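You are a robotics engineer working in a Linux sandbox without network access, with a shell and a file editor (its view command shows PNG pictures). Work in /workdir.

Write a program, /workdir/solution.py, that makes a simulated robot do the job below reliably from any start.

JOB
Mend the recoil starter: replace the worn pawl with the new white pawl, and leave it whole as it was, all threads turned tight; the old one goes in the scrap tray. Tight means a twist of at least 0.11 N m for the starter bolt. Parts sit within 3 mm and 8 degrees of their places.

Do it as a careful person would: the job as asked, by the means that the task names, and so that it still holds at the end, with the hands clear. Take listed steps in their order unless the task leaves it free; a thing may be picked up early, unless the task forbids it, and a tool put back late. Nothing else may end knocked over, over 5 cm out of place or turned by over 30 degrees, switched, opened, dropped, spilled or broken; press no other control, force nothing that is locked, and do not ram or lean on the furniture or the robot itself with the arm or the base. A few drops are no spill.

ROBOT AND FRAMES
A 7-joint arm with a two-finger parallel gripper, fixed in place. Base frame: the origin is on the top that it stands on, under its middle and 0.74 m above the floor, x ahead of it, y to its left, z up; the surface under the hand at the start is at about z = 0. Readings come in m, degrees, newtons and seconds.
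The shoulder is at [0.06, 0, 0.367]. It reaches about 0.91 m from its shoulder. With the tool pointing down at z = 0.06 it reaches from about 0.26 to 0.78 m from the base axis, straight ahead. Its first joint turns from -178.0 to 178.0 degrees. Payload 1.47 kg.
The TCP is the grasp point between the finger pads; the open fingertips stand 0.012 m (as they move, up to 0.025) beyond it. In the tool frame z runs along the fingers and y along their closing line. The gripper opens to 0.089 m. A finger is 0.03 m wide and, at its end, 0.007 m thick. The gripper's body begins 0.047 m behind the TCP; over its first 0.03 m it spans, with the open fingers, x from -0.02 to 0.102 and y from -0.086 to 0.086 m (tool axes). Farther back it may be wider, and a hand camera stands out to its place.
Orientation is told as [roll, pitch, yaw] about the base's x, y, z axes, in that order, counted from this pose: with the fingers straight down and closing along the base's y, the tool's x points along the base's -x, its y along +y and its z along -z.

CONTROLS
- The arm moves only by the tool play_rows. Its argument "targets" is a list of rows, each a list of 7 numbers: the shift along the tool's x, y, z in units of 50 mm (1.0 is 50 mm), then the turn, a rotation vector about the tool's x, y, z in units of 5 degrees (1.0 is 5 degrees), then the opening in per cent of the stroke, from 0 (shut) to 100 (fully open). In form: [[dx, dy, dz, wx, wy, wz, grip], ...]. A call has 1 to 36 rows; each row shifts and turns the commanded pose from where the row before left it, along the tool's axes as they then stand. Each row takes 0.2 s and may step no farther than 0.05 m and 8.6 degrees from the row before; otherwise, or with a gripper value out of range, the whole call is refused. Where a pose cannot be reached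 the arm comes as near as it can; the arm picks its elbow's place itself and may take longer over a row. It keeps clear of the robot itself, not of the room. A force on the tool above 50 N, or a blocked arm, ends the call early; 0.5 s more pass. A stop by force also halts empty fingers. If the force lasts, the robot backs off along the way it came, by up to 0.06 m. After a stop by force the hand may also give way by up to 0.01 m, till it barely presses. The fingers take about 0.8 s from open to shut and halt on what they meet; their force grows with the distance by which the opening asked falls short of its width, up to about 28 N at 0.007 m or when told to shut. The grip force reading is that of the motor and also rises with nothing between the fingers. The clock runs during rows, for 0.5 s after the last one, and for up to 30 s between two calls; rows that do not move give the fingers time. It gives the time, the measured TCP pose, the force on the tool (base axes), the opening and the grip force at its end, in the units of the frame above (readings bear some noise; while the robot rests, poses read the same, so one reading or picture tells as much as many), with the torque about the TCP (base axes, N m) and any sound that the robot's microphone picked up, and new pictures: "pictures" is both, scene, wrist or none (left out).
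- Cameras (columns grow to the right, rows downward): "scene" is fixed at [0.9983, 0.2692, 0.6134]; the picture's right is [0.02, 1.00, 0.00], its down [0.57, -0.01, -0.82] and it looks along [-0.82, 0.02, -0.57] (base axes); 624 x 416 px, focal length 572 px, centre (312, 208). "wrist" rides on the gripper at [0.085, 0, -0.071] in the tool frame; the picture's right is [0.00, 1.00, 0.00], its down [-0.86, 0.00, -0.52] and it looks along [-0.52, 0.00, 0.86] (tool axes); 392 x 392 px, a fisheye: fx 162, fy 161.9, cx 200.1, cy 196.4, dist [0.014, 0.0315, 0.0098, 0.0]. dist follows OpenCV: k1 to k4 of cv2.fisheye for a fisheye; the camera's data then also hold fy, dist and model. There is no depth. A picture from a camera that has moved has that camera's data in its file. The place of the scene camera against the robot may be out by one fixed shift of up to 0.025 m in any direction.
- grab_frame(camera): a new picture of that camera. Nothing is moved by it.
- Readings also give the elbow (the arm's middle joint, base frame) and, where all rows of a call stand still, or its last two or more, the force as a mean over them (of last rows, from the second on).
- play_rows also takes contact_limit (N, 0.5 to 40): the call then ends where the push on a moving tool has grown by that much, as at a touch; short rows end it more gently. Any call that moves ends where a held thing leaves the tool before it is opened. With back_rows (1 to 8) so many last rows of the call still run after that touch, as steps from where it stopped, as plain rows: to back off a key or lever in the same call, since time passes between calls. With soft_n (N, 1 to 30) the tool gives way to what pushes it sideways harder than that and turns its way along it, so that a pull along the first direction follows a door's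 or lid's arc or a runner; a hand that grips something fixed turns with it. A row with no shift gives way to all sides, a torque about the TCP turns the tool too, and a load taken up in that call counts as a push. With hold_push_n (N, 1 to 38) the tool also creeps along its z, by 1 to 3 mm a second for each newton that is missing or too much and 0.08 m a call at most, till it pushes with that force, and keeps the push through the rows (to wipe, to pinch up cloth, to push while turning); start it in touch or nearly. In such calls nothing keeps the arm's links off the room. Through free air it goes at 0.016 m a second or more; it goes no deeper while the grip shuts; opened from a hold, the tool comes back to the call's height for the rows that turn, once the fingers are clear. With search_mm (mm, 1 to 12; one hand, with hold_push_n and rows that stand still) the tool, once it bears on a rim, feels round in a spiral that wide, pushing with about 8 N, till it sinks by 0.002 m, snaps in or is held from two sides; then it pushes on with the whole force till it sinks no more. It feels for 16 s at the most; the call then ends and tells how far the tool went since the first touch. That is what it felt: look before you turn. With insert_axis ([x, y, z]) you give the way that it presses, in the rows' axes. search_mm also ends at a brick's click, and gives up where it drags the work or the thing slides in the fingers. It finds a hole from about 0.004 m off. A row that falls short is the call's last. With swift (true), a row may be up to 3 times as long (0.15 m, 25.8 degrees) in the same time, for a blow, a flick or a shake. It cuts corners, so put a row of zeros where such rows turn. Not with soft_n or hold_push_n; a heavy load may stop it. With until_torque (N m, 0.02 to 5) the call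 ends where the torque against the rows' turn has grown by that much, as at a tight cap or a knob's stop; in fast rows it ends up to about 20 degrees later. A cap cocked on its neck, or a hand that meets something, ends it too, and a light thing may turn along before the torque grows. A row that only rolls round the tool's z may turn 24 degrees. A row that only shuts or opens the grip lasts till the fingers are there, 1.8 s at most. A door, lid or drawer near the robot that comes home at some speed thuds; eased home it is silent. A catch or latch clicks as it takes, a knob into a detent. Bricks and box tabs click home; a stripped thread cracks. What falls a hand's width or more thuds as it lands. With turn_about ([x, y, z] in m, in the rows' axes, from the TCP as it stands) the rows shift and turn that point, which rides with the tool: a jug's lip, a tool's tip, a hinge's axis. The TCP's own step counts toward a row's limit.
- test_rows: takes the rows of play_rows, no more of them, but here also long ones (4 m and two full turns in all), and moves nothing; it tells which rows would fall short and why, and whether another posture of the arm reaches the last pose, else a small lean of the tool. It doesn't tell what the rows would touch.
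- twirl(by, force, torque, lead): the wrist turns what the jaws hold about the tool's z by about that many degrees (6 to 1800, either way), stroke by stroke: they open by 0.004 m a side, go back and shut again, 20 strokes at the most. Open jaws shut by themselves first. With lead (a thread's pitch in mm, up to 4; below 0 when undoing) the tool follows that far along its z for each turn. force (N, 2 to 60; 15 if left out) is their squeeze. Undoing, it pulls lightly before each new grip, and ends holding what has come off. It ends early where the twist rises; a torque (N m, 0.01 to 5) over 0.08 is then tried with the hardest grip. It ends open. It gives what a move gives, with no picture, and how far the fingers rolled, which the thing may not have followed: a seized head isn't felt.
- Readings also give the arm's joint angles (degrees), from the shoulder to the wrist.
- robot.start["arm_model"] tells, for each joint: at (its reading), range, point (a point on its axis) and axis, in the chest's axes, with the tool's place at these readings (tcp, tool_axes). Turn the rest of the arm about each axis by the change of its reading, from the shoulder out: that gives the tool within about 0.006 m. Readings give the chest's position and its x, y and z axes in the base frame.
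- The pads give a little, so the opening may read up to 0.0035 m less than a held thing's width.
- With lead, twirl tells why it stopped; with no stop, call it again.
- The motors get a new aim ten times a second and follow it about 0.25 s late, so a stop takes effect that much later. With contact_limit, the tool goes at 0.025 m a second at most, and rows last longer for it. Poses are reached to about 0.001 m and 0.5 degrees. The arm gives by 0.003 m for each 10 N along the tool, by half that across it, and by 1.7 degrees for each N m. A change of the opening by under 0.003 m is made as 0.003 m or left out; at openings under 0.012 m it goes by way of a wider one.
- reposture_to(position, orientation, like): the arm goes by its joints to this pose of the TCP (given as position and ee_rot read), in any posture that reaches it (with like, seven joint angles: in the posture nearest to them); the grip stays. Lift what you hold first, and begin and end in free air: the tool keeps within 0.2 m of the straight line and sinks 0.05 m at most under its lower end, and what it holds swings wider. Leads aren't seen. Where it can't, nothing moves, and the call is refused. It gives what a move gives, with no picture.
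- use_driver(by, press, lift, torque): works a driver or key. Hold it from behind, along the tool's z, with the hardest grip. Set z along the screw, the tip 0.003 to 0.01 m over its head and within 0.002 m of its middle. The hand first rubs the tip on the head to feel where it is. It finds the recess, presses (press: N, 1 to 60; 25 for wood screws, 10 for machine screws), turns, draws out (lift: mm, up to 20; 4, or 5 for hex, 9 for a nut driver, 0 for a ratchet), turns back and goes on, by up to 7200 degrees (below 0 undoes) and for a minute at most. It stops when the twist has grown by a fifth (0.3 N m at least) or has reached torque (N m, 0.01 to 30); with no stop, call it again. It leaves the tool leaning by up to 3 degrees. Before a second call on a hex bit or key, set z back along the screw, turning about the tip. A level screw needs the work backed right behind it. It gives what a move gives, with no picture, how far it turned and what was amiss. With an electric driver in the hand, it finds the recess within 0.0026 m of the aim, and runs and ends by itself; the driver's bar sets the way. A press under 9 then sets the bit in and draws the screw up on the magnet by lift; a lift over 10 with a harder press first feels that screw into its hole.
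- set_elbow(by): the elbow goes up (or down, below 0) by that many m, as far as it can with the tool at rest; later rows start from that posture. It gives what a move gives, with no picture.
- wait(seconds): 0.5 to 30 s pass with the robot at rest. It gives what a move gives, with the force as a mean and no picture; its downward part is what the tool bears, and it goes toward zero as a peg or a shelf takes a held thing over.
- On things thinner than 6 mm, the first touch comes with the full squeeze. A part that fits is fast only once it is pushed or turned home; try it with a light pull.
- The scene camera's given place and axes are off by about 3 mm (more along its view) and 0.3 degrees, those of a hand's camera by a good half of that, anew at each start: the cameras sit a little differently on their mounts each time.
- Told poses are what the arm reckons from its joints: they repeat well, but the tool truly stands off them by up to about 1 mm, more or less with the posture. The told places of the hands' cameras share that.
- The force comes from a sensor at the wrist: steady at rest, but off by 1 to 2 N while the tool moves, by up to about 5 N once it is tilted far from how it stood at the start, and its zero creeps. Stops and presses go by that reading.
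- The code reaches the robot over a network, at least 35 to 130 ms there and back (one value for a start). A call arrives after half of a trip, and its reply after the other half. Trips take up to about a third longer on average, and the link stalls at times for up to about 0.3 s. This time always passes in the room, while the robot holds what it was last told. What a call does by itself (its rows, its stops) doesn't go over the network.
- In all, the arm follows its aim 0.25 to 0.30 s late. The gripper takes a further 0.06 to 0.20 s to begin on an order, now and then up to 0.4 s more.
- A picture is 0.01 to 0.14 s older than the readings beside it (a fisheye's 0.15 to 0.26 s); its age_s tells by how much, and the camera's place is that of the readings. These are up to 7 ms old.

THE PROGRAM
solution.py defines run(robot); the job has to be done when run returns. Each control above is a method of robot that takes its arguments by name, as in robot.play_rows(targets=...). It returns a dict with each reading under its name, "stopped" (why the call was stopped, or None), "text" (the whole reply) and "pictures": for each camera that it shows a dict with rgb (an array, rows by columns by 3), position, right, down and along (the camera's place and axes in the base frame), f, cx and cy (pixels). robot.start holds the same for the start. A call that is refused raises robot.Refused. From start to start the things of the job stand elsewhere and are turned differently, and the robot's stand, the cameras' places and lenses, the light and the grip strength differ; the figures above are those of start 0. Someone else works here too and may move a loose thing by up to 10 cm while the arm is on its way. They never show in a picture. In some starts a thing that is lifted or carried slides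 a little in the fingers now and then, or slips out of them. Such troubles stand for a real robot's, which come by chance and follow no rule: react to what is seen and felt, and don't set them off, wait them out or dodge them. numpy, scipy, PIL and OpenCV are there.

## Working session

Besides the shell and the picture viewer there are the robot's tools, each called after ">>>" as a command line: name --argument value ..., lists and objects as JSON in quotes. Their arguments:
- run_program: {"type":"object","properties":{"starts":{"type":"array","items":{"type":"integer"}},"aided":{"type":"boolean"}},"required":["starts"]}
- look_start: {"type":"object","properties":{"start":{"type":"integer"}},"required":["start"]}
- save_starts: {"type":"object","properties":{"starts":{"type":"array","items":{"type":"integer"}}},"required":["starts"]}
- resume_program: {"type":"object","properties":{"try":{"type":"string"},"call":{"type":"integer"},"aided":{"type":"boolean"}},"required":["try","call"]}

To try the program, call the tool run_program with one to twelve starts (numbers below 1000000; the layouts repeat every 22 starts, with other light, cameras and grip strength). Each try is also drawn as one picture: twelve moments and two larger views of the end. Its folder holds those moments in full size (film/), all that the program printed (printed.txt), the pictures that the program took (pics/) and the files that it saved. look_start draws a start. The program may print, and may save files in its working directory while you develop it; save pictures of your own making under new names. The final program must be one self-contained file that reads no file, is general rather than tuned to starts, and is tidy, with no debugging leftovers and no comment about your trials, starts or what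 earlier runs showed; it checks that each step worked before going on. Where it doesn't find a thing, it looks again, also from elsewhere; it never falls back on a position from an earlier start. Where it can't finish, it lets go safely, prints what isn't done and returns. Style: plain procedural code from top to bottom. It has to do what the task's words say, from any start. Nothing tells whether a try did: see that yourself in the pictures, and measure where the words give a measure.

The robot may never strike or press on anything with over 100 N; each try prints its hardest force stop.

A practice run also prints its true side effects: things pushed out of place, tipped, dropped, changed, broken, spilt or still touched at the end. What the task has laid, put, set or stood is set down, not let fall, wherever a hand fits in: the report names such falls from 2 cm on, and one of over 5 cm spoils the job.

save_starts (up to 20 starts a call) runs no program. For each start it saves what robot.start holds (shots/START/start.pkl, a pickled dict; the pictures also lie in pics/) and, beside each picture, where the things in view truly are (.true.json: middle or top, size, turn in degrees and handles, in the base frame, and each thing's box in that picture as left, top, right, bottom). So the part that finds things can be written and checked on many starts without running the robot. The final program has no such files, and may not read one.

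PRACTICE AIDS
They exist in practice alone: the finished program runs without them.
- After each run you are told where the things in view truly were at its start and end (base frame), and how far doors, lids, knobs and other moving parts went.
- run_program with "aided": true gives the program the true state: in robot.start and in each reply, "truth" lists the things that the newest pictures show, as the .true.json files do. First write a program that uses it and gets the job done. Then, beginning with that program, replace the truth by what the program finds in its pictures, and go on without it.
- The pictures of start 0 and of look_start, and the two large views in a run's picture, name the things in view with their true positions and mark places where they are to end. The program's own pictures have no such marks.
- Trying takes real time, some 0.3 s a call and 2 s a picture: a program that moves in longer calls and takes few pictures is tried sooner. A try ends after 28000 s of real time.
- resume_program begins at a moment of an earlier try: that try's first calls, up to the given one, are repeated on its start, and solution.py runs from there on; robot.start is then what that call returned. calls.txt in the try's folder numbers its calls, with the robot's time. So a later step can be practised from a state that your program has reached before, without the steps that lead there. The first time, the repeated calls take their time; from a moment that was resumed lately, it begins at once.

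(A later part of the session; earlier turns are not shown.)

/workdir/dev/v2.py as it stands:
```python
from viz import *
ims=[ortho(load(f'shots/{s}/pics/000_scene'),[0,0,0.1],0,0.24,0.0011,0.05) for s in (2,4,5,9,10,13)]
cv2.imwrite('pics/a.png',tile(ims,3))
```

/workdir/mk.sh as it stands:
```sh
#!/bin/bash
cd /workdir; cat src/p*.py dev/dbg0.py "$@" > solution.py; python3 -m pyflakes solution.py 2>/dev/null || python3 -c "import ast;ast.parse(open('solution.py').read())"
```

>>> run_program --starts '[99,100,101,102,103,104,105,106,107,108,109]'

```text
start 99: the program ran to its end; ended at 664 s after 313 calls; force stops 0; side effects: none; picture: runs/057_start99/film.png
truly, at the start (base frame, m): recoil starter middle [0.367, 0.055, 0.031], turned -20.0 degrees; white pawl middle [0.739, 0.06, 0.011], turned -110.0 degrees; guide plate middle [0.359, 0.058, 0.051], turned -20.0 degrees; brake washer middle [0.359, 0.058, 0.059], turned -20.0 degrees; starter bolt middle [0.359, 0.058, 0.057], turned -20.0 degrees; scrap top [0.691, 0.17, 0.004], turned -1.0 degrees; pawl block middle [0.659, 0.03, 0.008], turned -1.0 degrees
truly, at the end (base frame, m): recoil starter middle [0.367, 0.055, 0.031], turned -20.0 degrees; white pawl middle [0.391, 0.059, 0.032], turned -20.0 degrees; guide plate middle [0.36, 0.058, 0.051], turned -20.0 degrees; brake washer middle [0.36, 0.058, 0.059], turned -20.0 degrees; starter bolt middle [0.36, 0.058, 0.057], turned 81.0 degrees; worn pawl middle [0.692, 0.17, 0.011], turned -75.0 degrees; scrap top [0.691, 0.17, 0.004], turned -1.0 degrees; pawl block middle [0.659, 0.031, 0.008], turned -1.0 degrees; starter leaflet middle [0.471, 0.413, 0.133], turned 0.0 degrees; scrap tray middle [0.691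, 0.17, 0.015], turned -1.0 degrees
The bolt is tightened to 0.16 N m.
The starter is mended.

start 100: the program ran to its end; ended at 717 s after 353 calls; force stops 0; side effects: none; picture: runs/057_start100/film.png
truly, at the start (base frame, m): recoil starter middle [0.383, 0.119, 0.031], turned -14.0 degrees; white pawl middle [0.344, 0.117, 0.032], turned 166.0 degrees; white pawl middle [0.525, 0.012, 0.011], turned -130.0 degrees; guide plate middle [0.375, 0.121, 0.051], turned -14.0 degrees; brake washer middle [0.375, 0.121, 0.059], turned -14.0 degrees; starter bolt middle [0.375, 0.121, 0.057], turned -14.0 degrees; scrap top [0.671, 0.172, 0.004], turned -2.0 degrees; starter leaflet middle [0.334, 0.363, 0.133], turned -4.0 degrees; length of timber middle [-0.053, 0.358, 0.019], turned 85.0 degrees
truly, at the end (base frame, m): recoil starter middle [0.383, 0.119, 0.031], turned -16.0 degrees; white pawl middle [0.407, 0.125, 0.032], turned -16.0 degrees; guide plate middle [0.376, 0.121, 0.051], turned -16.0 degrees; brake washer middle [0.376, 0.121, 0.059], turned -16.0 degrees; starter bolt middle [0.376, 0.121, 0.057], turned 104.0 degrees; worn pawl middle [0.672, 0.171, 0.011], turned -74.0 degrees; scrap top [0.671, 0.172, 0.004], turned -2.0 degrees; starter leaflet middle [0.334, 0.363, 0.133], turned -4.0 degrees; pawl block middle [0.636, 0.033, 0.008], turned -2.0 degrees; scrap tray middle [0.671, 0.172, 0.015], turned -2.0 degrees
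Trying again: the washer is not in the fingers
The bolt is tightened to 0.17 N m.
The starter is mended.

start 101: the program ran to its end; ended at 698 s after 332 calls; force stops 0; side effects: none; picture: runs/057_start101/film.png
truly, at the start (base frame, m): recoil starter middle [0.329, -0.409, 0.031], turned 43.0 degrees; white pawl middle [0.2, 0.092, 0.011], turned 18.0 degrees; guide plate middle [0.323, -0.414, 0.051], turned 43.0 degrees; brake washer middle [0.323, -0.414, 0.059], turned 43.0 degrees; starter bolt middle [0.323, -0.414, 0.057], turned 43.0 degrees; worn pawl middle [0.336, -0.386, 0.032], turned 43.0 degrees; scrap top [0.231, -0.138, 0.004], turned 163.0 degrees; scrap tray middle [0.231, -0.138, 0.015], turned 163.0 degrees; pawl block middle [0.256, 0.066, 0.008], turned 124.0 degrees
truly, at the end (base frame, m): recoil starter middle [0.328, -0.412, 0.031], turned 42.0 degrees; white pawl middle [0.309, -0.445, 0.032], turned -138.0 degrees; white pawl middle [0.336, -0.389, 0.032], turned 43.0 degrees; guide plate middle [0.322, -0.418, 0.051], turned 42.0 degrees; brake washer middle [0.322, -0.417, 0.059], turned 41.0 degrees; starter bolt middle [0.322, -0.417, 0.057], turned 145.0 degrees; worn pawl middle [0.224, -0.141, 0.01], turned 132.0 degrees; scrap top [0.231, -0.138, 0.004], turned 163.0 degrees; starter leaflet middle [0.022, -0.407, 0.133], turned 92.0 degrees; scrap tray middle [0.231, -0.138, 0.015], turned 163.0 degrees; length of timber middle [0.168, -0.747, 0.019], turned -169.0 degrees
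The bolt is tightened to 0.19 N m.
The starter is mended.

start 102: the program ran to its end; ended at 790 s after 372 calls; force stops 0; side effects: none; picture: runs/057_start102/film.png
truly, at the start (base frame, m): recoil starter middle [0.313, 0.152, 0.031], turned 84.0 degrees; white pawl middle [0.473, 0.03, 0.011], turned -176.0 degrees; guide plate middle [0.312, 0.144, 0.051], turned 84.0 degrees; brake washer middle [0.312, 0.144, 0.059], turned 84.0 degrees; starter bolt middle [0.312, 0.144, 0.057], turned 84.0 degrees; worn pawl middle [0.303, 0.174, 0.032], turned 84.0 degrees; scrap top [0.625, 0.277, 0.004], turned 8.0 degrees; starter leaflet middle [0.317, 0.483, 0.133], turned 10.0 degrees
truly, at the end (base frame, m): recoil starter middle [0.312, 0.152, 0.031], turned 81.0 degrees; guide plate middle [0.311, 0.144, 0.051], turned 80.0 degrees; brake washer middle [0.311, 0.144, 0.059], turned 87.0 degrees; starter bolt middle [0.311, 0.144, 0.057], turned 168.0 degrees; worn pawl middle [0.622, 0.278, 0.011], turned 118.0 degrees; scrap top [0.625, 0.277, 0.004], turned 8.0 degrees; pawl block middle [0.616, 0.135, 0.008], turned 9.0 degrees; starter leaflet middle [0.317, 0.483, 0.133], turned 10.0 degrees; scrap tray middle [0.625, 0.277, 0.015], turned 8.0 degrees
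Trying again: the washer slipped from the fingers
The bolt is tightened to 0.19 N m.
The starter is mended.

start 103: the program ran to its end; ended at 649 s after 310 calls; force stops 0; side effects: none; picture: runs/057_start103/film.png
truly, at the start (base frame, m): recoil starter middle [0.334, 0.089, 0.031], turned 3.0 degrees; white pawl middle [0.498, -0.085, 0.006], turned 100.0 degrees; guide plate middle [0.326, 0.088, 0.051], turned 3.0 degrees; brake washer middle [0.326, 0.088, 0.059], turned 3.0 degrees; starter bolt middle [0.326, 0.088, 0.057], turned 3.0 degrees; scrap top [0.665, 0.133, 0.004], turned -5.0 degrees; pawl block middle [0.532, -0.056, 0.008], turned -13.0 degrees; scrap tray middle [0.665, 0.133, 0.015], turned -5.0 degrees; starter leaflet middle [0.314, 0.403, 0.133], turned 1.0 degrees
truly, at the end (base frame, m): recoil starter middle [0.334, 0.089, 0.031], turned 2.0 degrees; white pawl middle [0.355, 0.102, 0.032], turned 0.0 degrees; guide plate middle [0.326, 0.089, 0.051], turned 0.0 degrees; brake washer middle [0.326, 0.089, 0.059], turned 0.0 degrees; starter bolt middle [0.326, 0.089, 0.057], turned 87.0 degrees; worn pawl middle [0.667, 0.133, 0.011], turned -75.0 degrees; scrap top [0.665, 0.133, 0.004], turned -5.0 degrees; pawl block middle [0.531, -0.055, 0.008], turned -14.0 degrees; starter leaflet middle [0.314, 0.403, 0.133], turned 1.0 degrees; scrap tray middle [0.665, 0.133, 0.015], turned -5.0 degrees
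The bolt is tightened to 0.18 N m.
The starter is mended.

start 104: the program ran to its end; ended at 679 s after 331 calls; force stops 0; side effects: none; picture: runs/057_start104/film.png
truly, at the start (base frame, m): recoil starter middle [0.253, -0.161, 0.031], turned -80.0 degrees; white pawl middle [0.41, -0.34, 0.011], turned 152.0 degrees; guide plate middle [0.252, -0.153, 0.051], turned -80.0 degrees; brake washer middle [0.252, -0.153, 0.059], turned -80.0 degrees; starter bolt middle [0.252, -0.153, 0.057], turned -80.0 degrees; worn pawl middle [0.268, -0.179, 0.032], turned -80.0 degrees; scrap top [0.592, -0.328, 0.004], turned -45.0 degrees; pawl block middle [0.472, -0.407, 0.008], turned -45.0 degrees
truly, at the end (base frame, m): recoil starter middle [0.253, -0.164, 0.031], turned -83.0 degrees; white pawl middle [0.268, -0.183, 0.032], turned -83.0 degrees; guide plate middle [0.253, -0.156, 0.051], turned -83.0 degrees; brake washer middle [0.253, -0.156, 0.059], turned -84.0 degrees; starter bolt middle [0.252, -0.156, 0.057], turned 40.0 degrees; worn pawl middle [0.594, -0.329, 0.011], turned -121.0 degrees; scrap top [0.592, -0.328, 0.004], turned -45.0 degrees; starter leaflet middle [0.545, 0.039, 0.133], turned -53.0 degrees; pawl block middle [0.472, -0.407, 0.008], turned -44.0 degrees; scrap tray middle [0.592, -0.328, 0.015], turned -45.0 degrees
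The bolt is tightened to 0.20 N m.
The starter is mended.

start 105: the program ran to its end; ended at 639 s after 313 calls; force stops 0; side effects: none; picture: runs/057_start105/film.png
truly, at the start (base frame, m): recoil starter middle [0.302, 0.129, 0.031], turned 47.0 degrees; white pawl middle [0.519, -0.028, 0.011], turned -116.0 degrees; guide plate middle [0.297, 0.123, 0.051], turned 47.0 degrees; brake washer middle [0.297, 0.123, 0.059], turned 47.0 degrees; starter bolt middle [0.297, 0.123, 0.057], turned 47.0 degrees; scrap top [0.565, 0.129, 0.004], turned -86.0 degrees; starter leaflet middle [0.367, 0.453, 0.133], turned 4.0 degrees; scrap tray middle [0.565, 0.129, 0.015], turned -86.0 degrees
truly, at the end (base frame, m): recoil starter middle [0.302, 0.129, 0.031], turned 47.0 degrees; white pawl middle [0.308, 0.153, 0.032], turned 47.0 degrees; guide plate middle [0.297, 0.123, 0.051], turned 46.0 degrees; brake washer middle [0.297, 0.124, 0.059], turned 46.0 degrees; starter bolt middle [0.297, 0.123, 0.057], turned 169.0 degrees; worn pawl middle [0.564, 0.129, 0.011], turned 106.0 degrees; scrap top [0.565, 0.129, 0.004], turned -86.0 degrees; scrap tray middle [0.565, 0.129, 0.015], turned -86.0 degrees; starter leaflet middle [0.367, 0.453, 0.133], turned 4.0 degrees; pawl block middle [0.656, 0.091, 0.008], turned 3.0 degrees; length of timber middle [-0.059, 0.354, 0.019], turned 90.0 degrees
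The bolt is tightened to 0.18 N m.
The starter is mended.

start 106: the program ran to its end; ended at 619 s after 308 calls; force stops 0; side effects: none; picture: runs/057_start106/film.png
truly, at the start (base frame, m): recoil starter middle [0.371, 0.163, 0.031], turned 80.0 degrees; white pawl middle [0.376, 0.125, 0.032], turned -100.0 degrees; white pawl middle [0.572, 0.278, 0.011], turned 111.0 degrees; guide plate middle [0.369, 0.155, 0.051], turned 80.0 degrees; brake washer middle [0.369, 0.155, 0.059], turned 80.0 degrees; starter bolt middle [0.369, 0.155, 0.057], turned 80.0 degrees; worn pawl middle [0.363, 0.186, 0.032], turned 80.0 degrees; scrap top [0.586, 0.341, 0.004], turned 14.0 degrees; starter leaflet middle [0.24, 0.505, 0.133], turned 19.0 degrees; scrap tray middle [0.586, 0.341, 0.015], turned 14.0 degrees; pawl block middle [0.592, 0.198, 0.008], turned 14.0 degrees
truly, at the end (base frame, m): recoil starter middle [0.372, 0.166, 0.031], turned 78.0 degrees; white pawl middle [0.376, 0.127, 0.032], turned -102.0 degrees; guide plate middle [0.371, 0.158, 0.051], turned 78.0 degrees; brake washer middle [0.371, 0.158, 0.059], turned 78.0 degrees; starter bolt middle [0.37, 0.158, 0.057], turned 168.0 degrees; worn pawl middle [0.594, 0.328, 0.01], turned -156.0 degrees; scrap top [0.586, 0.341, 0.004], turned 14.0 degrees; pawl block middle [0.591, 0.199, 0.008], turned 14.0 degrees; scrap tray middle [0.586, 0.341, 0.015], turned 14.0 degrees; starter leaflet middle [0.24, 0.505, 0.133], turned 19.0 degrees
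The bolt is tightened to 0.18 N m.
The starter is mended.

start 107: the program ran to its end; ended at 744 s after 345 calls; force stops 0; side effects: none; picture: runs/057_start107/film.png
truly, at the start (base frame, m): recoil starter middle [0.251, -0.116, 0.031], turned -51.0 degrees; white pawl middle [0.218, -0.094, 0.032], turned 129.0 degrees; white pawl middle [0.106, -0.294, 0.011], turned -124.0 degrees; guide plate middle [0.246, -0.109, 0.051], turned -51.0 degrees; brake washer middle [0.246, -0.109, 0.059], turned -51.0 degrees; starter bolt middle [0.246, -0.109, 0.057], turned -51.0 degrees; scrap top [0.419, -0.28, 0.004], turned -56.0 degrees; pawl block middle [0.286, -0.333, 0.008], turned -56.0 degrees; scrap tray middle [0.419, -0.28, 0.015], turned -56.0 degrees
truly, at the end (base frame, m): recoil starter middle [0.251, -0.116, 0.031], turned -50.0 degrees; white pawl middle [0.218, -0.095, 0.032], turned 129.0 degrees; white pawl middle [0.273, -0.124, 0.032], turned -51.0 degrees; guide plate middle [0.246, -0.11, 0.051], turned -51.0 degrees; brake washer middle [0.246, -0.109, 0.059], turned -51.0 degrees; starter bolt middle [0.246, -0.109, 0.057], turned 52.0 degrees; worn pawl middle [0.42, -0.28, 0.011], turned -126.0 degrees; scrap top [0.419, -0.28, 0.004], turned -56.0 degrees; starter leaflet middle [0.421, 0.041, 0.133], turned -56.0 degrees; pawl block middle [0.286, -0.333, 0.008], turned -56.0 degrees; scrap tray middle [0.419, -0.28, 0.015], turned -56.0 degrees
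Trying again: the pawl is not in the fingers
The bolt is tightened to 0.17 N m.
The starter is mended.

start 108: the program ran to its end; ended at 1155 s after 530 calls; force stops 1, the hardest at 50 N; side effects: none; picture: runs/057_start108/film.png
truly, at the start (base frame, m): recoil starter middle [0.283, 0.202, 0.031], turned -34.0 degrees; white pawl middle [0.246, 0.213, 0.032], turned 146.0 degrees; white pawl middle [0.667, 0.177, 0.011], turned -110.0 degrees; guide plate middle [0.276, 0.207, 0.051], turned -34.0 degrees; brake washer middle [0.276, 0.207, 0.059], turned -34.0 degrees; starter bolt middle [0.276, 0.207, 0.057], turned -34.0 degrees; worn pawl middle [0.307, 0.2, 0.032], turned -34.0 degrees; scrap top [0.627, 0.297, 0.004], turned 8.0 degrees; pawl block middle [0.617, 0.154, 0.008], turned 8.0 degrees
truly, at the end (base frame, m): recoil starter middle [0.281, 0.207, 0.031], turned -29.0 degrees; white pawl middle [0.305, 0.207, 0.032], turned -31.0 degrees; guide plate middle [0.274, 0.211, 0.051], turned -29.0 degrees; brake washer middle [0.274, 0.211, 0.059], turned -34.0 degrees; starter bolt middle [0.274, 0.211, 0.057], turned -70.0 degrees; worn pawl middle [0.624, 0.301, 0.009], turned -152.0 degrees; scrap top [0.627, 0.297, 0.004], turned 8.0 degrees; starter leaflet middle [0.186, 0.461, 0.133], turned 12.0 degrees; pawl block middle [0.621, 0.14, 0.008], turned 11.0 degrees; scrap tray middle [0.627, 0.297, 0.015], turned 8.0 degrees; length of timber middle [-0.119, 0.35, 0.019], turned 95.0 degrees
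Trying again: the bolt slipped from the fingers
Trying again: the bolt slipped from the fingers
Trying again: the worn pawl slipped from the fingers
Trying again: the worn pawl is not in the fingers
Trying again: the worn pawl is not in the fingers
Trying again: the worn pawl is not in the fingers
Trying again: the worn pawl is not in the fingers
Trying again: the fingers do not come down beside the worn pawl
Trying again: the worn pawl is not in the fingers
The bolt is tightened to 0.17 N m.
The starter is mended.

start 109: the program ran to its end; ended at 647 s after 313 calls; force stops 0; side effects: none; picture: runs/057_start109/film.png
truly, at the start (base frame, m): recoil starter middle [0.228, -0.152, 0.031], turned -48.0 degrees; white pawl middle [0.259, -0.308, 0.011], turned 146.0 degrees; guide plate middle [0.223, -0.146, 0.051], turned -48.0 degrees; brake washer middle [0.223, -0.146, 0.059], turned -48.0 degrees; starter bolt middle [0.223, -0.146, 0.057], turned -48.0 degrees; worn pawl middle [0.251, -0.159, 0.032], turned -48.0 degrees; scrap top [0.456, -0.31, 0.004], turned -48.0 degrees; starter leaflet middle [0.424, 0.034, 0.133], turned -60.0 degrees; scrap tray middle [0.456, -0.31, 0.015], turned -48.0 degrees; pawl block middle [0.332, -0.382, 0.008], turned -48.0 degrees
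truly, at the end (base frame, m): recoil starter middle [0.227, -0.151, 0.031], turned -48.0 degrees; white pawl middle [0.251, -0.158, 0.032], turned -48.0 degrees; guide plate middle [0.222, -0.144, 0.051], turned -49.0 degrees; brake washer middle [0.222, -0.144, 0.059], turned -50.0 degrees; starter bolt middle [0.222, -0.145, 0.057], turned 44.0 degrees; worn pawl middle [0.458, -0.311, 0.011], turned -126.0 degrees; scrap top [0.456, -0.31, 0.004], turned -48.0 degrees; starter leaflet middle [0.424, 0.034, 0.133], turned -60.0 degrees; pawl block middle [0.332, -0.382, 0.008], turned -48.0 degrees; scrap tray middle [0.456, -0.31, 0.015], turned -48.0 degrees
The bolt is tightened to 0.16 N m.
The starter is mended.
```

```bash
cd /workdir; python3 dev/verify.py 057_start102 057_start106; ./mk.sh dev/e0.py && ./ck | tail -1
```

```text
057 102 228 0.75 0.1mm 1.6deg | 0.75 0.4mm -0.2deg
057 106 223 0.81 0.7mm -0.6deg | 0.83 0.8mm -0.3deg
smoke ok
```

View /workdir/runs/057_start108/film.png

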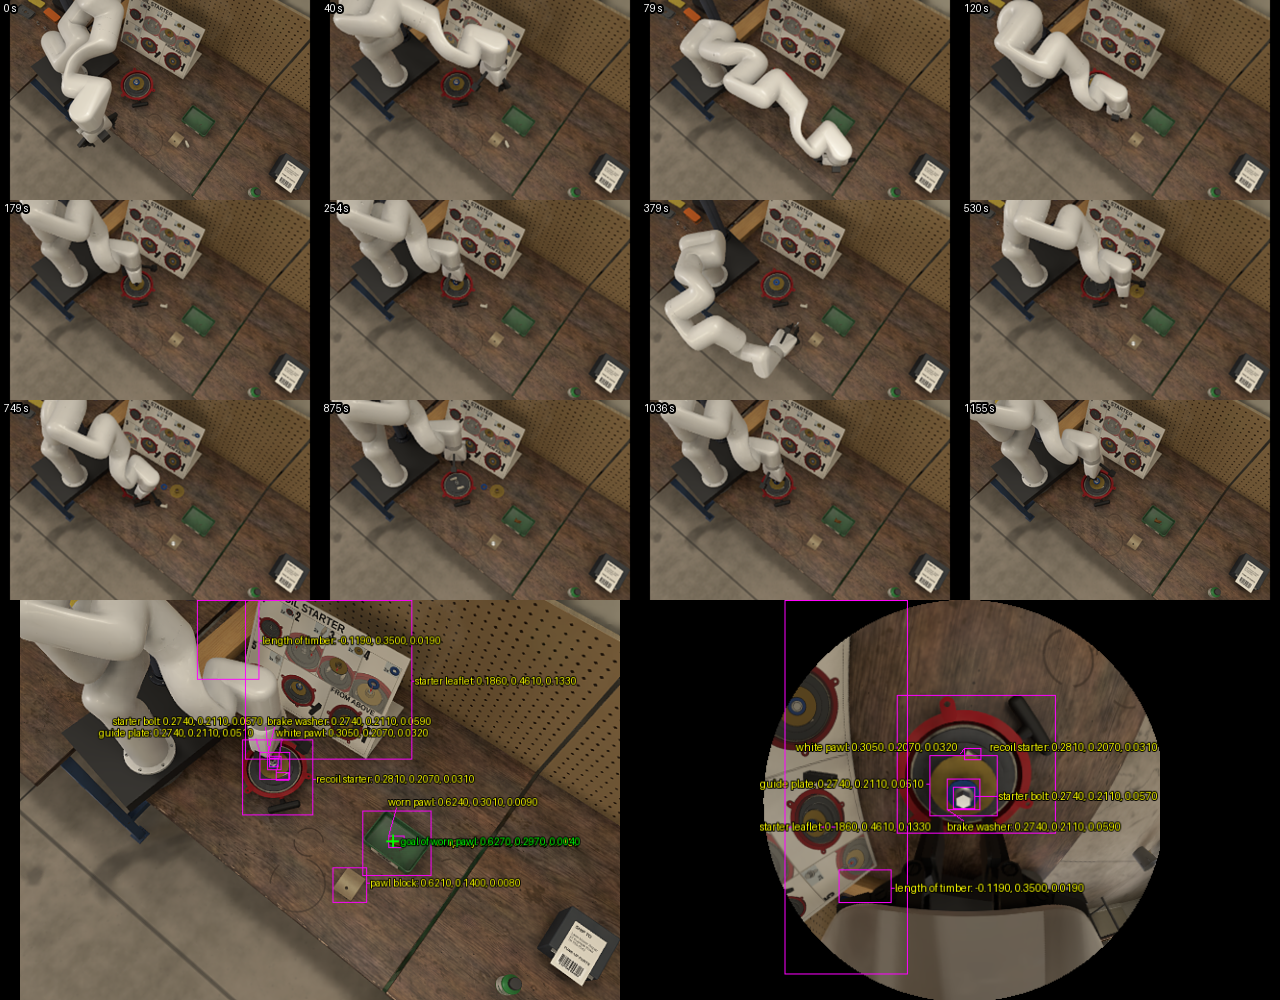

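```bash
cd /workdir && ls && cat src/p*.py | diff - keep/v3.py && echo same && wc -l src/p*.py && cat mk.sh && cat ck
```

```text
ck
dev
info.py
keep
lg
lq
m.py
mk.sh
pics
runs
shots
solution.py
src
start0
same
   69 src/p0_head.py
  275 src/p1_core.py
  397 src/p2_vision.py
  395 src/p3_plan.py
  302 src/p4_hands.py
  288 src/p5_job.py
   81 src/p6_run.py
 1807 total
#!/bin/bash
cd /workdir; cat src/p*.py dev/dbg0.py "$@" > solution.py; python3 -m pyflakes solution.py 2>/dev/null || python3 -c "import ast;ast.parse(open('solution.py').read())"
#!/bin/sh
python3 /workdir/dev/smoke.py
```

```bash
cd /workdir && cat src/p0*.py src/p4*.py
```

```text
"""Mend the recoil starter: swap its worn pawl for the new white one and close it up again.

A pose of the hand is (x, y, z, heading, lean), in metres and degrees.  The heading is the
way the hand camera sticks out; a positive lean points the fingers that way, camera up.
The closing line of the fingers is always level.  The pose of a thing is (x, y, z, heading,
roll); the roll tips it about its own y.  All state lives in the dict `job`.
"""
import cv2
import numpy as np
from scipy import ndimage
from scipy.optimize import least_squares
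from scipy.spatial.transform import Rotation

UP = np.array([0.0, 0.0, 1.0])

# The robot.
SHOULDER = np.array([0.06, 0.0, 0.367])
UPPER_ARM, FOREARM = (0.293, 0.0525), (0.3425, 0.0775)   # length along the link, sideways offset
WRIST_BACK, WRIST_SIDE = 0.247, 0.076
FOLDED = 0.152                                           # a wrist nearer than this to the shoulder cramps the arm
STROKE = 0.089
FINGER_HALF = 0.015
GIVE = np.array([0.00015, 0.00015, 0.0003])              # m per N, tool axes
CAMERA = np.array([0.085, 0.0, -0.071])                  # the hand camera, tool frame
STAND = np.array([(0.135, 0.21, 0.1), (-0.135, 0.21, 0.1), (-0.135, -0.13, 0.1), (0.135, -0.13, 0.1)])
STAND_POST = (-0.1, 0.165)
LOW_LEAN = 65.0                                          # the flattest that the hand comes down to the bench

# The starter: origin under its post, x toward the pull handle.
RIM_TOP, RIM_OUTER, RIM_INNER = 0.030, 0.084, 0.0723
LUG_ANGLES, LUG_CIRCLE, LUG_RADIUS, LUG_HOLE = (60, 180, 300), 0.092, 0.008, 0.003
HANDLE_OUT = 0.112
REEL_TOP, POST_TOP, PEG_OUT = 0.0314, 0.061, 0.029
PLATE_RADIUS, HUB_WIDTH, WASHER_WIDTH, WASHER_THICK = 0.038, 0.024, 0.033, 0.005
BOLT_SHANK, BOLT_HEAD, PITCH = 0.022, 0.012, 0.00125     # the bolt's origin is under its flange
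BOLT_THICK, BOLT_FLATS, BOLT_FLANGE = 0.008, 0.014, 0.021
SWING = 240.0                                            # one stroke of the wrist
TWIST, LEAST_TWIST = 0.16, 0.13                          # N m to tighten to, and what will do if the fingers give no more
PRESS = 15.0                                             # N on the bolt that keep the starter from turning with it
THREAD = 0.0078                                          # how far the bolt rises before it is free
# For the parts on the post: the height of their seat, their width in the fingers, the fingertips' height above the seat.
SEATS = {"bolt": 0.062, "washer": 0.057, "plate": 0.044}
GRIPS = {"bolt": (BOLT_FLATS, 0.005), "washer": (WASHER_WIDTH, 0.0), "plate": (HUB_WIDTH, 0.0048)}
FACETS = {"washer": 30.0, "plate": 45.0}                 # headings this far apart give the same, firmest grip

# A pawl: origin in the middle of its body, y toward the tip, x toward the bent side, the peg along -z.
PAWL_LENGTH, PAWL_WIDTH, PAWL_THICK = 0.036, 0.012, 0.012
PAWL_CORNERS = [(0.005, 0.005), (0.001, 0.018), (-0.006, 0.014)]
PEG_END, PEG_RADIUS = np.array([0.0, -0.012, -0.0155]), 0.0035

BLOCK_TOP, BLOCK_HOLE, HOLE_DEPTH = 0.016, np.array([0.0, -0.012, 0.016]), 0.011

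# Mixes of red, green and blue in which each thing stands out bright; of several, the darkest counts.
TINTS = {"starter": (1, -1, 0), "tray": (-1, 1, 0), "block": (0.2, 1, -0.4), "pawl": (-0.3, 0.3, 1),
         "washer": (-1, 0, 1), "plate": (-0.3, 1.3, -1), "worn pawl": (0.3, 1, -1.5),
         "bolt": ((-0.7, 0.3, 1), (1.3, 0, -0.7), (1.6, -1, 0))}
# The least contrast and the least share of fitting outline for a thing to count as seen.
SURE = {"starter": (0.4, 0.5), "tray": (0.22, 0.4), "block": (0.15, 0.55), "pawl": (0.3, 0.62),
        "washer": (0.3, 0.5), "plate": (0.2, 0.5), "worn pawl": (0.15, 0.5), "bolt": (0.17, 0.56)}
# Which parts of a thing's pose can be seen, and the turn after which it looks alike.
FREE = {name: (0, 1) if name in ("washer", "plate") else (0, 1, 3) for name in SURE}
ALIKE = {"starter": 120, "tray": 180, "block": 360, "washer": 0.01, "plate": 0.01}
LYING = {"pawl": 0.006, "worn pawl": 0.006, "bolt": 0.01}   # height of the origin of a thing that lies on the bench
BOLT_LIES = 71.0                                         # the roll of a bolt that lies on its flange and its tip
SURVEY_HEIGHT, MAP_CELL = 0.31, 0.004
OVER_ALL = 0.105                                         # below this height the hand comes down slowly
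FEEL, WARY = 0.0015, 0.003                               # m a row toward a touch that is expected, or only possible
LEAFLET_LEAN = 30.0



# ---------------------------------------------------------------- taking and putting

def low_grip(place, heading, lean, width):
    """The pose that shuts the fingers on something at `place`, their lowest corner at its height."""
    side = -1 if lean >= 0 else 1
    ahead = -side * np.interp(abs(lean), [0, 20, 45, 65], [-FINGER_HALF, -0.006, 0, 0.0035])
    return pose_for(place + ahead * toward(heading), [side * FINGER_HALF, 0, tip_reach(width)], heading, lean)


def lowest_tip(place, axes, width):
    """Height of the lowest corner of the fingers."""
    return place[2] + tip_reach(width) * axes[2, 2] - FINGER_HALF * abs(axes[2, 0])


def top_grip(name, pose, heading, lean=0.0):
    """The pose of the hand that holds the bolt, the washer or the plate along its axis."""
    width, tips = GRIPS[name]
    return pose_for(pose[:3], [0, 0, tips + tip_reach(width)], heading, lean)


def come_down(job, name, grip):
    """Bring the open fingers down on both sides of a thing."""
    if np.linalg.norm(grip[:2] - job["aim"][:2]) > 0.001:
        go(job, np.r_[grip[:2], job["aim"][2], grip[3:]])
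    if go(job, grip, step=WARY, contact_limit=4) and job["place"][2] > grip[2] + 0.002:
        raise Trouble(f"the fingers do not come down beside the {name}")


def shut_on(job, name, pose, width):
    """Shut the fingers, check that the thing is between them, and note how it sits in the hand.

    A standing bolt that feels as thin as its shank stands on its head.
    """
    set_opening(job, 0)
    if width == BOLT_FLATS and abs(job["width"] - BOLT_THICK) < 0.002:
        pose = pose + [0, 0, 0, 0, 180]
    elif abs(job["width"] - width) > (0.009 if width == BOLT_FLATS else 0.0028):
        raise Trouble(f"the {name} is not in the fingers")
    point = (pose[:3] - job["place"]) @ job["axes"]
    point[1] *= abs(point[1]) > 0.003
    job["things"].pop(name, None)
    job["seated"].discard(name)
    job["held"] = [name, point, job["axes"].T @ thing_axes(pose)]
    job["held width"] = job["width"]
    job["turned"][name] = job["turned"].get(name, 0) - pose_now(job)[3]


def take(job, name, pose, grip, width):
    """From just above: come down, shut and lift.  For a grip at the very bench, touch that first and ease off."""
    axes = hand_axes(*grip[3:])
    if lowest_tip(grip, axes, width) > 0.002:
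        come_down(job, name, grip)
    else:
        met = go(job, raised(grip, -0.005), step=FEEL, contact_limit=3)
        bench = lowest_tip(job["place"], job["axes"], job["width"])
        if not met or bench > 0.003:
            raise Trouble(f"the fingers do not come down beside the {name}")
        pose = raised(pose, bench)
        go(job, raised(pose_now(job), 0.001 + (tip_reach(job["width"]) - tip_reach(width)) * axes[2, 2]))
    shut_on(job, name, pose, width)
    lift(job, 0.015)


def fetch(job, name, grip, width):
    """Go and take a loose thing."""
    set_opening(job, width + 0.012)
    travel(job, raised(grip, 0.035))
    take(job, name, job["things"][name], grip, width)


def lift(job, height):
    """Raise the held thing.  A mere jolt is no reason to give up; a lasting pull is."""
    top = raised(pose_now(job), height)
    if go(job, top, step=0.005, contact_limit=5) and job["force"][2] > -3:
        go(job, top, step=FEEL)
    if job["force"][2] <= -3:
        raise Trouble(f"the {job['held'][0]} does not come away")


def carrying(job, place, heading, lean=0.0):
    """The pose that brings the held thing's origin to a place."""
    return pose_for(place[:3], job["held"][1], heading, lean)


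def held_pose(job):
    _, point, axes = job["held"]
    axes = job["axes"] @ axes
    return np.r_[job["place"] + job["axes"] @ point, np.degrees(np.arctan2(-axes[0, 1], axes[1, 1])),
                 np.degrees(np.arctan2(axes[2, 0], axes[2, 2]))]


def upright_lean(job):
    """The lean of the hand at which the held thing stands upright."""
    axis = job["held"][2][:, 2]
    return np.degrees(np.arctan2(axis[0], -axis[2]))


def part_with(job):
    """Note where the held thing is left, and how far the hand has turned it in all."""
    name = job["held"][0]
    job["things"][name], job["held"] = held_pose(job), None
    job["turned"][name] += pose_now(job)[3]


def let_go(job, rise=0.025, spare=0.012):
    """Open a little and rise."""
    part_with(job)
    set_opening(job, job["width"] + spare)
    go(job, raised(pose_now(job), rise), step=0.01)


def set_down(job, pose):
    """Lower the held thing till it touches, about at that pose of the hand, and let it go."""
    travel(job, raised(pose, 0.02))
    if not feel_down(job, 0.04):
        raise Trouble(f"nothing bears the {job['held'][0]}")
    let_go(job)


def park(job):
    """Set the held thing down on free bench near the starter."""
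    name, starter, lean = job["held"][0], job["things"]["starter"], upright_lean(job)
    if name in LYING:
        lean = LOW_LEAN if name == "bolt" and abs(wrap(lean, 180)) < 50 else 0
    radius = max(abs(np.vstack(shape_of(name)[0])).max(), 0.02)
    places = [place for place in free_places(job, radius + 0.016, 0.016)
              if np.linalg.norm(place - job["stations"][-1][0]) > radius + 0.07]
    if not places:
        raise Trouble(f"there is no room for the {name}")
    poses = np.array([carrying(job, at_height(place, LYING.get(name, 0)), bearing(place) + facing, lean)
                      for place in places for facing in (0, -90, 90)])
    extra = (5 * np.linalg.norm(poses[:, :2] - starter[:2], axis=1) + 0.3 * edge_risk(job, poses)
             + 10 * np.maximum(stretch(poses) - 0.6, 0))
    set_down(job, poses[easiest(job, poses, job["width"] + 0.03, extra=extra)])
    job["things"][name][2] = LYING.get(name, 0)


def fit_in(job, mouth, depth):
    """Lower the held thing by `depth` from the pose `mouth` into its place; peck round about while it stands on the rim."""
    for count in range(36):
        offset = 0.00036 * np.sqrt(count) * toward(180 + 137.5 * count) * [1 + count / 36, 1, 0]
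        above = raised(mouth, 0.004) + np.r_[turn("z", mouth[3]) @ offset, 0, 0]
        if count:
            above[2] = max(above[2], job["place"][2] + 0.002)
            go(job, np.r_[job["aim"][:2], above[2:]], above, step=0.005, rest=1)
        else:
            go(job, np.r_[above[:2], job["aim"][2], above[3:]], above, step=WARY, contact_limit=4)
        feel_down(job, job["aim"][2] - mouth[2] + depth + 0.003)
        if job["place"][2] < mouth[2] - min(0.6 * depth, depth - 0.0027):
            return
    raise Trouble(f"the {job['held'][0]} does not go into its place")


# ---------------------------------------------------------------- parts that lie about

def pinches(place, headings, width, dislike):
    """Grips at a place, also leaning or with the fingers' edges: (pose of the hand, width, how much less it is liked)."""
    ways = [(lean, 0) for lean in (0, -15, 15, -28, 28, 40)] + [(0, shift) for shift in (-0.012, -0.006, 0.006, 0.012)]
    return [(low_grip(place + shift * toward(heading), heading, lean, width), width, dislike + abs(lean) / 30 + 100 * abs(shift))
            for lean, shift in ways for heading in headings]


def pawl_grips(pawl):
    """Ways to take a lying pawl from above: by its ends, by its sides or by its peg."""
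    peg_up, foot = pawl[4] == 180, pawl[:3] - (LYING["pawl"] - 0.002 * (pawl[2] > 0.009)) * UP
    ends = pinches(foot, pawl[3] + np.array([0, 180]), PAWL_LENGTH, 2.0)
    sides = pinches(foot + (-0.004 if peg_up else 0.009) * toward(pawl[3] + 90), pawl[3] + np.array([90, 270]), PAWL_WIDTH, 0.0)
    peg = pinches(placed(pawl, PEG_END * [1, 1, 0.5]), pawl[3] + np.arange(0, 360, 30), 2 * PEG_RADIUS, 1.5)
    return ends + (sides + peg if peg_up else sides[:2])


def bolt_grips(bolt):
    """Ways to take a lying bolt from above: by its head, its shank, its flange or its ends."""
    holds = [(0.005, -FINGER_HALF, BOLT_FLATS, 0.0), (-0.004, FINGER_HALF, BOLT_THICK, 3.0), (0.001, 0, BOLT_FLANGE, 4.0)]
    across = [(low_grip(placed(bolt, along * UP) - 0.005 * UP + shift * toward(bolt[3]), bolt[3] + facing, 0, width), width,
               dislike + 3 * (facing == 0 and bolt[4] > 88))
              for along, shift, width, dislike in holds for facing in (0, 180)]
    middle = placed(bolt, (BOLT_HEAD - BOLT_SHANK) / 2 * UP) - 0.005 * UP
    return across + pinches(middle, bolt[3] + np.array([90, 270]), BOLT_HEAD + BOLT_SHANK + 0.001, 3.0)


def loose_grips(name, pose):
    """Ways to take a loose part from above: (pose of the hand, width, how much less it is liked)."""
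    if "pawl" in name:
        return pawl_grips(pose)
    if name == "bolt" and not upright(pose):
        return bolt_grips(pose)
    ways = [(pose[3] + facing, share * pose[4] * np.cos(np.radians(facing)),
             abs(pose[4]) * (abs(np.sin(np.radians(facing))) / 2 + (1 - share) / 5))
            for facing in range(0, 360, 15) for share in (1, 0.5)]
    width, tips = GRIPS[name]
    along = [(top_grip(name, pose[:3] + shift * hand_axes(heading, lean)[:, 0], heading, lean), width, dislike + 400 * abs(shift))
             for heading, lean, dislike in ways for shift in (0, -0.006, 0.006, -0.012, 0.012)]
    return along + pinches(pose[:3] + tips * UP, bearing(pose) + np.array([0, -30, 30]), width, 5 + abs(pose[4]))


def pick_up(job, name, ends_of=lambda grip: [(grip, 0.0)]):
    """Take a loose part with the clearest grip; one that has failed is liked less.

    `ends_of` lists the poses in which a grip may end, and how much less each is liked.  Gives the best of them.
    """
    ways = [(grip, end, width, dislike + more)
            for grip, width, dislike in loose_grips(name, job["things"][name]) for end, more in ends_of(grip)]
    grips, ends, widths, extra = (np.array(column) for column in zip(*ways))
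    for tried in job["tried"]:
        extra += 8 * (np.linalg.norm((grips - tried)[:, :3], axis=1) < 0.005) * (abs(wrap(grips[:, 3] - tried[3], 180)) < 20)
    best = easiest(job, raised(np.stack([grips, ends], 1), 0.003), widths + 0.012, (name,), extra)
    job["tried"].append(grips[best])
    fetch(job, name, grips[best], widths[best])
    job["tried"].pop()
    return ends[best]


def choose_station(job, name):
    """A free place for a lying part, and a heading along which the hand can lie low behind it.

    Each use makes a station a little less liked, so that the tries do not all fail at the same one.
    """
    def dislike(place, heading):
        return (edge_risk(job, place)[0] + 2 * np.linalg.norm(place[:2] - things["starter"][:2])
                + 0.6 * sum(np.linalg.norm(place - used) < 0.05 for used, _ in job["stations"])
                - 3 * at_station(things[name], place, heading))

    things, plane = job["things"], job["leaflet"]
    bolt = disc(BOLT_FLANGE / 2, 0.04, at=placed(things["block"], BLOCK_HOLE))
    planned = dict(job, fixed=np.vstack([job["fixed"], bolt]), things={key: things[key] for key in things if key != name})
    options = [(place, heading) for place in free_places(planned, 0.04, 0.024) if 0.28 < stretch(place) < 0.66
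               for side in (-1, 1) for heading in bearing(place) + side * np.arange(45, 136, 15)
               if (place - 0.35 * toward(heading)) @ plane[:3] + plane[3] < -0.05]
    if not options:
        raise Trouble(f"there is no room to turn the {name} over")
    plans = [[low_grip(place + shift * toward(heading), heading, lean, PAWL_LENGTH)
              for shift, lean in ((-0.012, LOW_LEAN), (0.012, 0))] for place, heading in options]
    job["stations"].append(options[easiest(planned, plans, PAWL_LENGTH + 0.04, extra=[dislike(*option) for option in options])])


def at_station(pose, place, heading):
    return np.linalg.norm(pose[:2] - place[:2]) < 0.018 and abs(wrap(pose[3] - heading)) < 12


def flat_grip(pawl):
    """The grip on a lying pawl with the hand lying low: by its middle to roll it, or by its top to fit it."""
    return low_grip(at_height(pawl, 0) - PAWL_THICK / 2 * (pawl[4] == 90) * toward(pawl[3]), pawl[3], LOW_LEAN, PAWL_LENGTH)


def bring_to_station(job, name, tip=0.0):
    """Lay a part down at the station, turned its way as far as the arm can, and tipped by that much."""
    def ends_of(grip):
        point, more = (pose[:3] - grip[:3]) @ hand_axes(*grip[3:]), tip * np.cos(np.radians(grip[3] - pose[3]))
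        return [(pose_for(place, point, grip[3] + heading - pose[3] + off, grip[4] + lean), abs(off) / 6 + 4 * (lean != more))
                for off in (0, -60, 60, -120, 120) for lean in {more, 0}]

    pose, place, heading = job["things"][name], at_height(job["stations"][-1][0], LYING[name]), job["stations"][-1][1]
    end = pick_up(job, name, ends_of)
    set_down(job, carrying(job, place, *end[3:]))


def lay_pawl_ready(job):
    """Get the new pawl to lie where the hand can take it with the peg pointing ahead."""
    for count in range(9):
        pose = find(job, "pawl", job["things"]["pawl"][3] if "pawl" in job["things"] else None)
        if count == 0:
            choose_station(job, "pawl")
        place, heading = job["stations"][-1]
        if not at_station(pose, place, heading):
            bring_to_station(job, "pawl")
        elif pose[4] != 90:
            fetch(job, "pawl", flat_grip(pose), PAWL_LENGTH)
            set_down(job, carrying(job, at_height(place, 0.008), heading))
        else:
            return
    raise Trouble("the pawl does not come to lie right")


def retake_bolt(job):
    """Take a fallen bolt by its head; one that lies is first brought to where the hand can get behind it."""
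    for _ in range(5):
        pose = job["things"]["bolt"]
        if upright(pose):
            return pick_up(job, "bolt")
        choose_station(job, "bolt")
        if at_station(pose, *job["stations"][-1]) and pose[4] < 88:
            pose[2], pose[4] = LYING["bolt"], BOLT_LIES
            return fetch(job, "bolt", top_grip("bolt", pose, pose[3], LOW_LEAN), BOLT_FLATS)
        bring_to_station(job, "bolt", BOLT_LIES - pose[4])
        locate(job, "bolt")
    raise Trouble("the bolt does not come to lie right")


def in_seat(job, name, pose):
    """Whether a part sits in its place; a pawl may yet be swung about its peg."""
    point = PEG_END if "pawl" in name else np.zeros(3)
    off = placed(pose, point) - placed(seat(job, name), point)
    play_room = THREAD + 0.004 if name == "bolt" else 0.003
    return np.hypot(*off[:2]) < 0.0028 and -0.004 < off[2] < play_room and abs(wrap(pose[4])) < 6


def in_tray(job, pose):
    tray = job["things"]["tray"]
    return np.all(abs((pose[:3] - tray[:3]) @ thing_axes(tray)) < [0.065, 0.045, 0.022])
```

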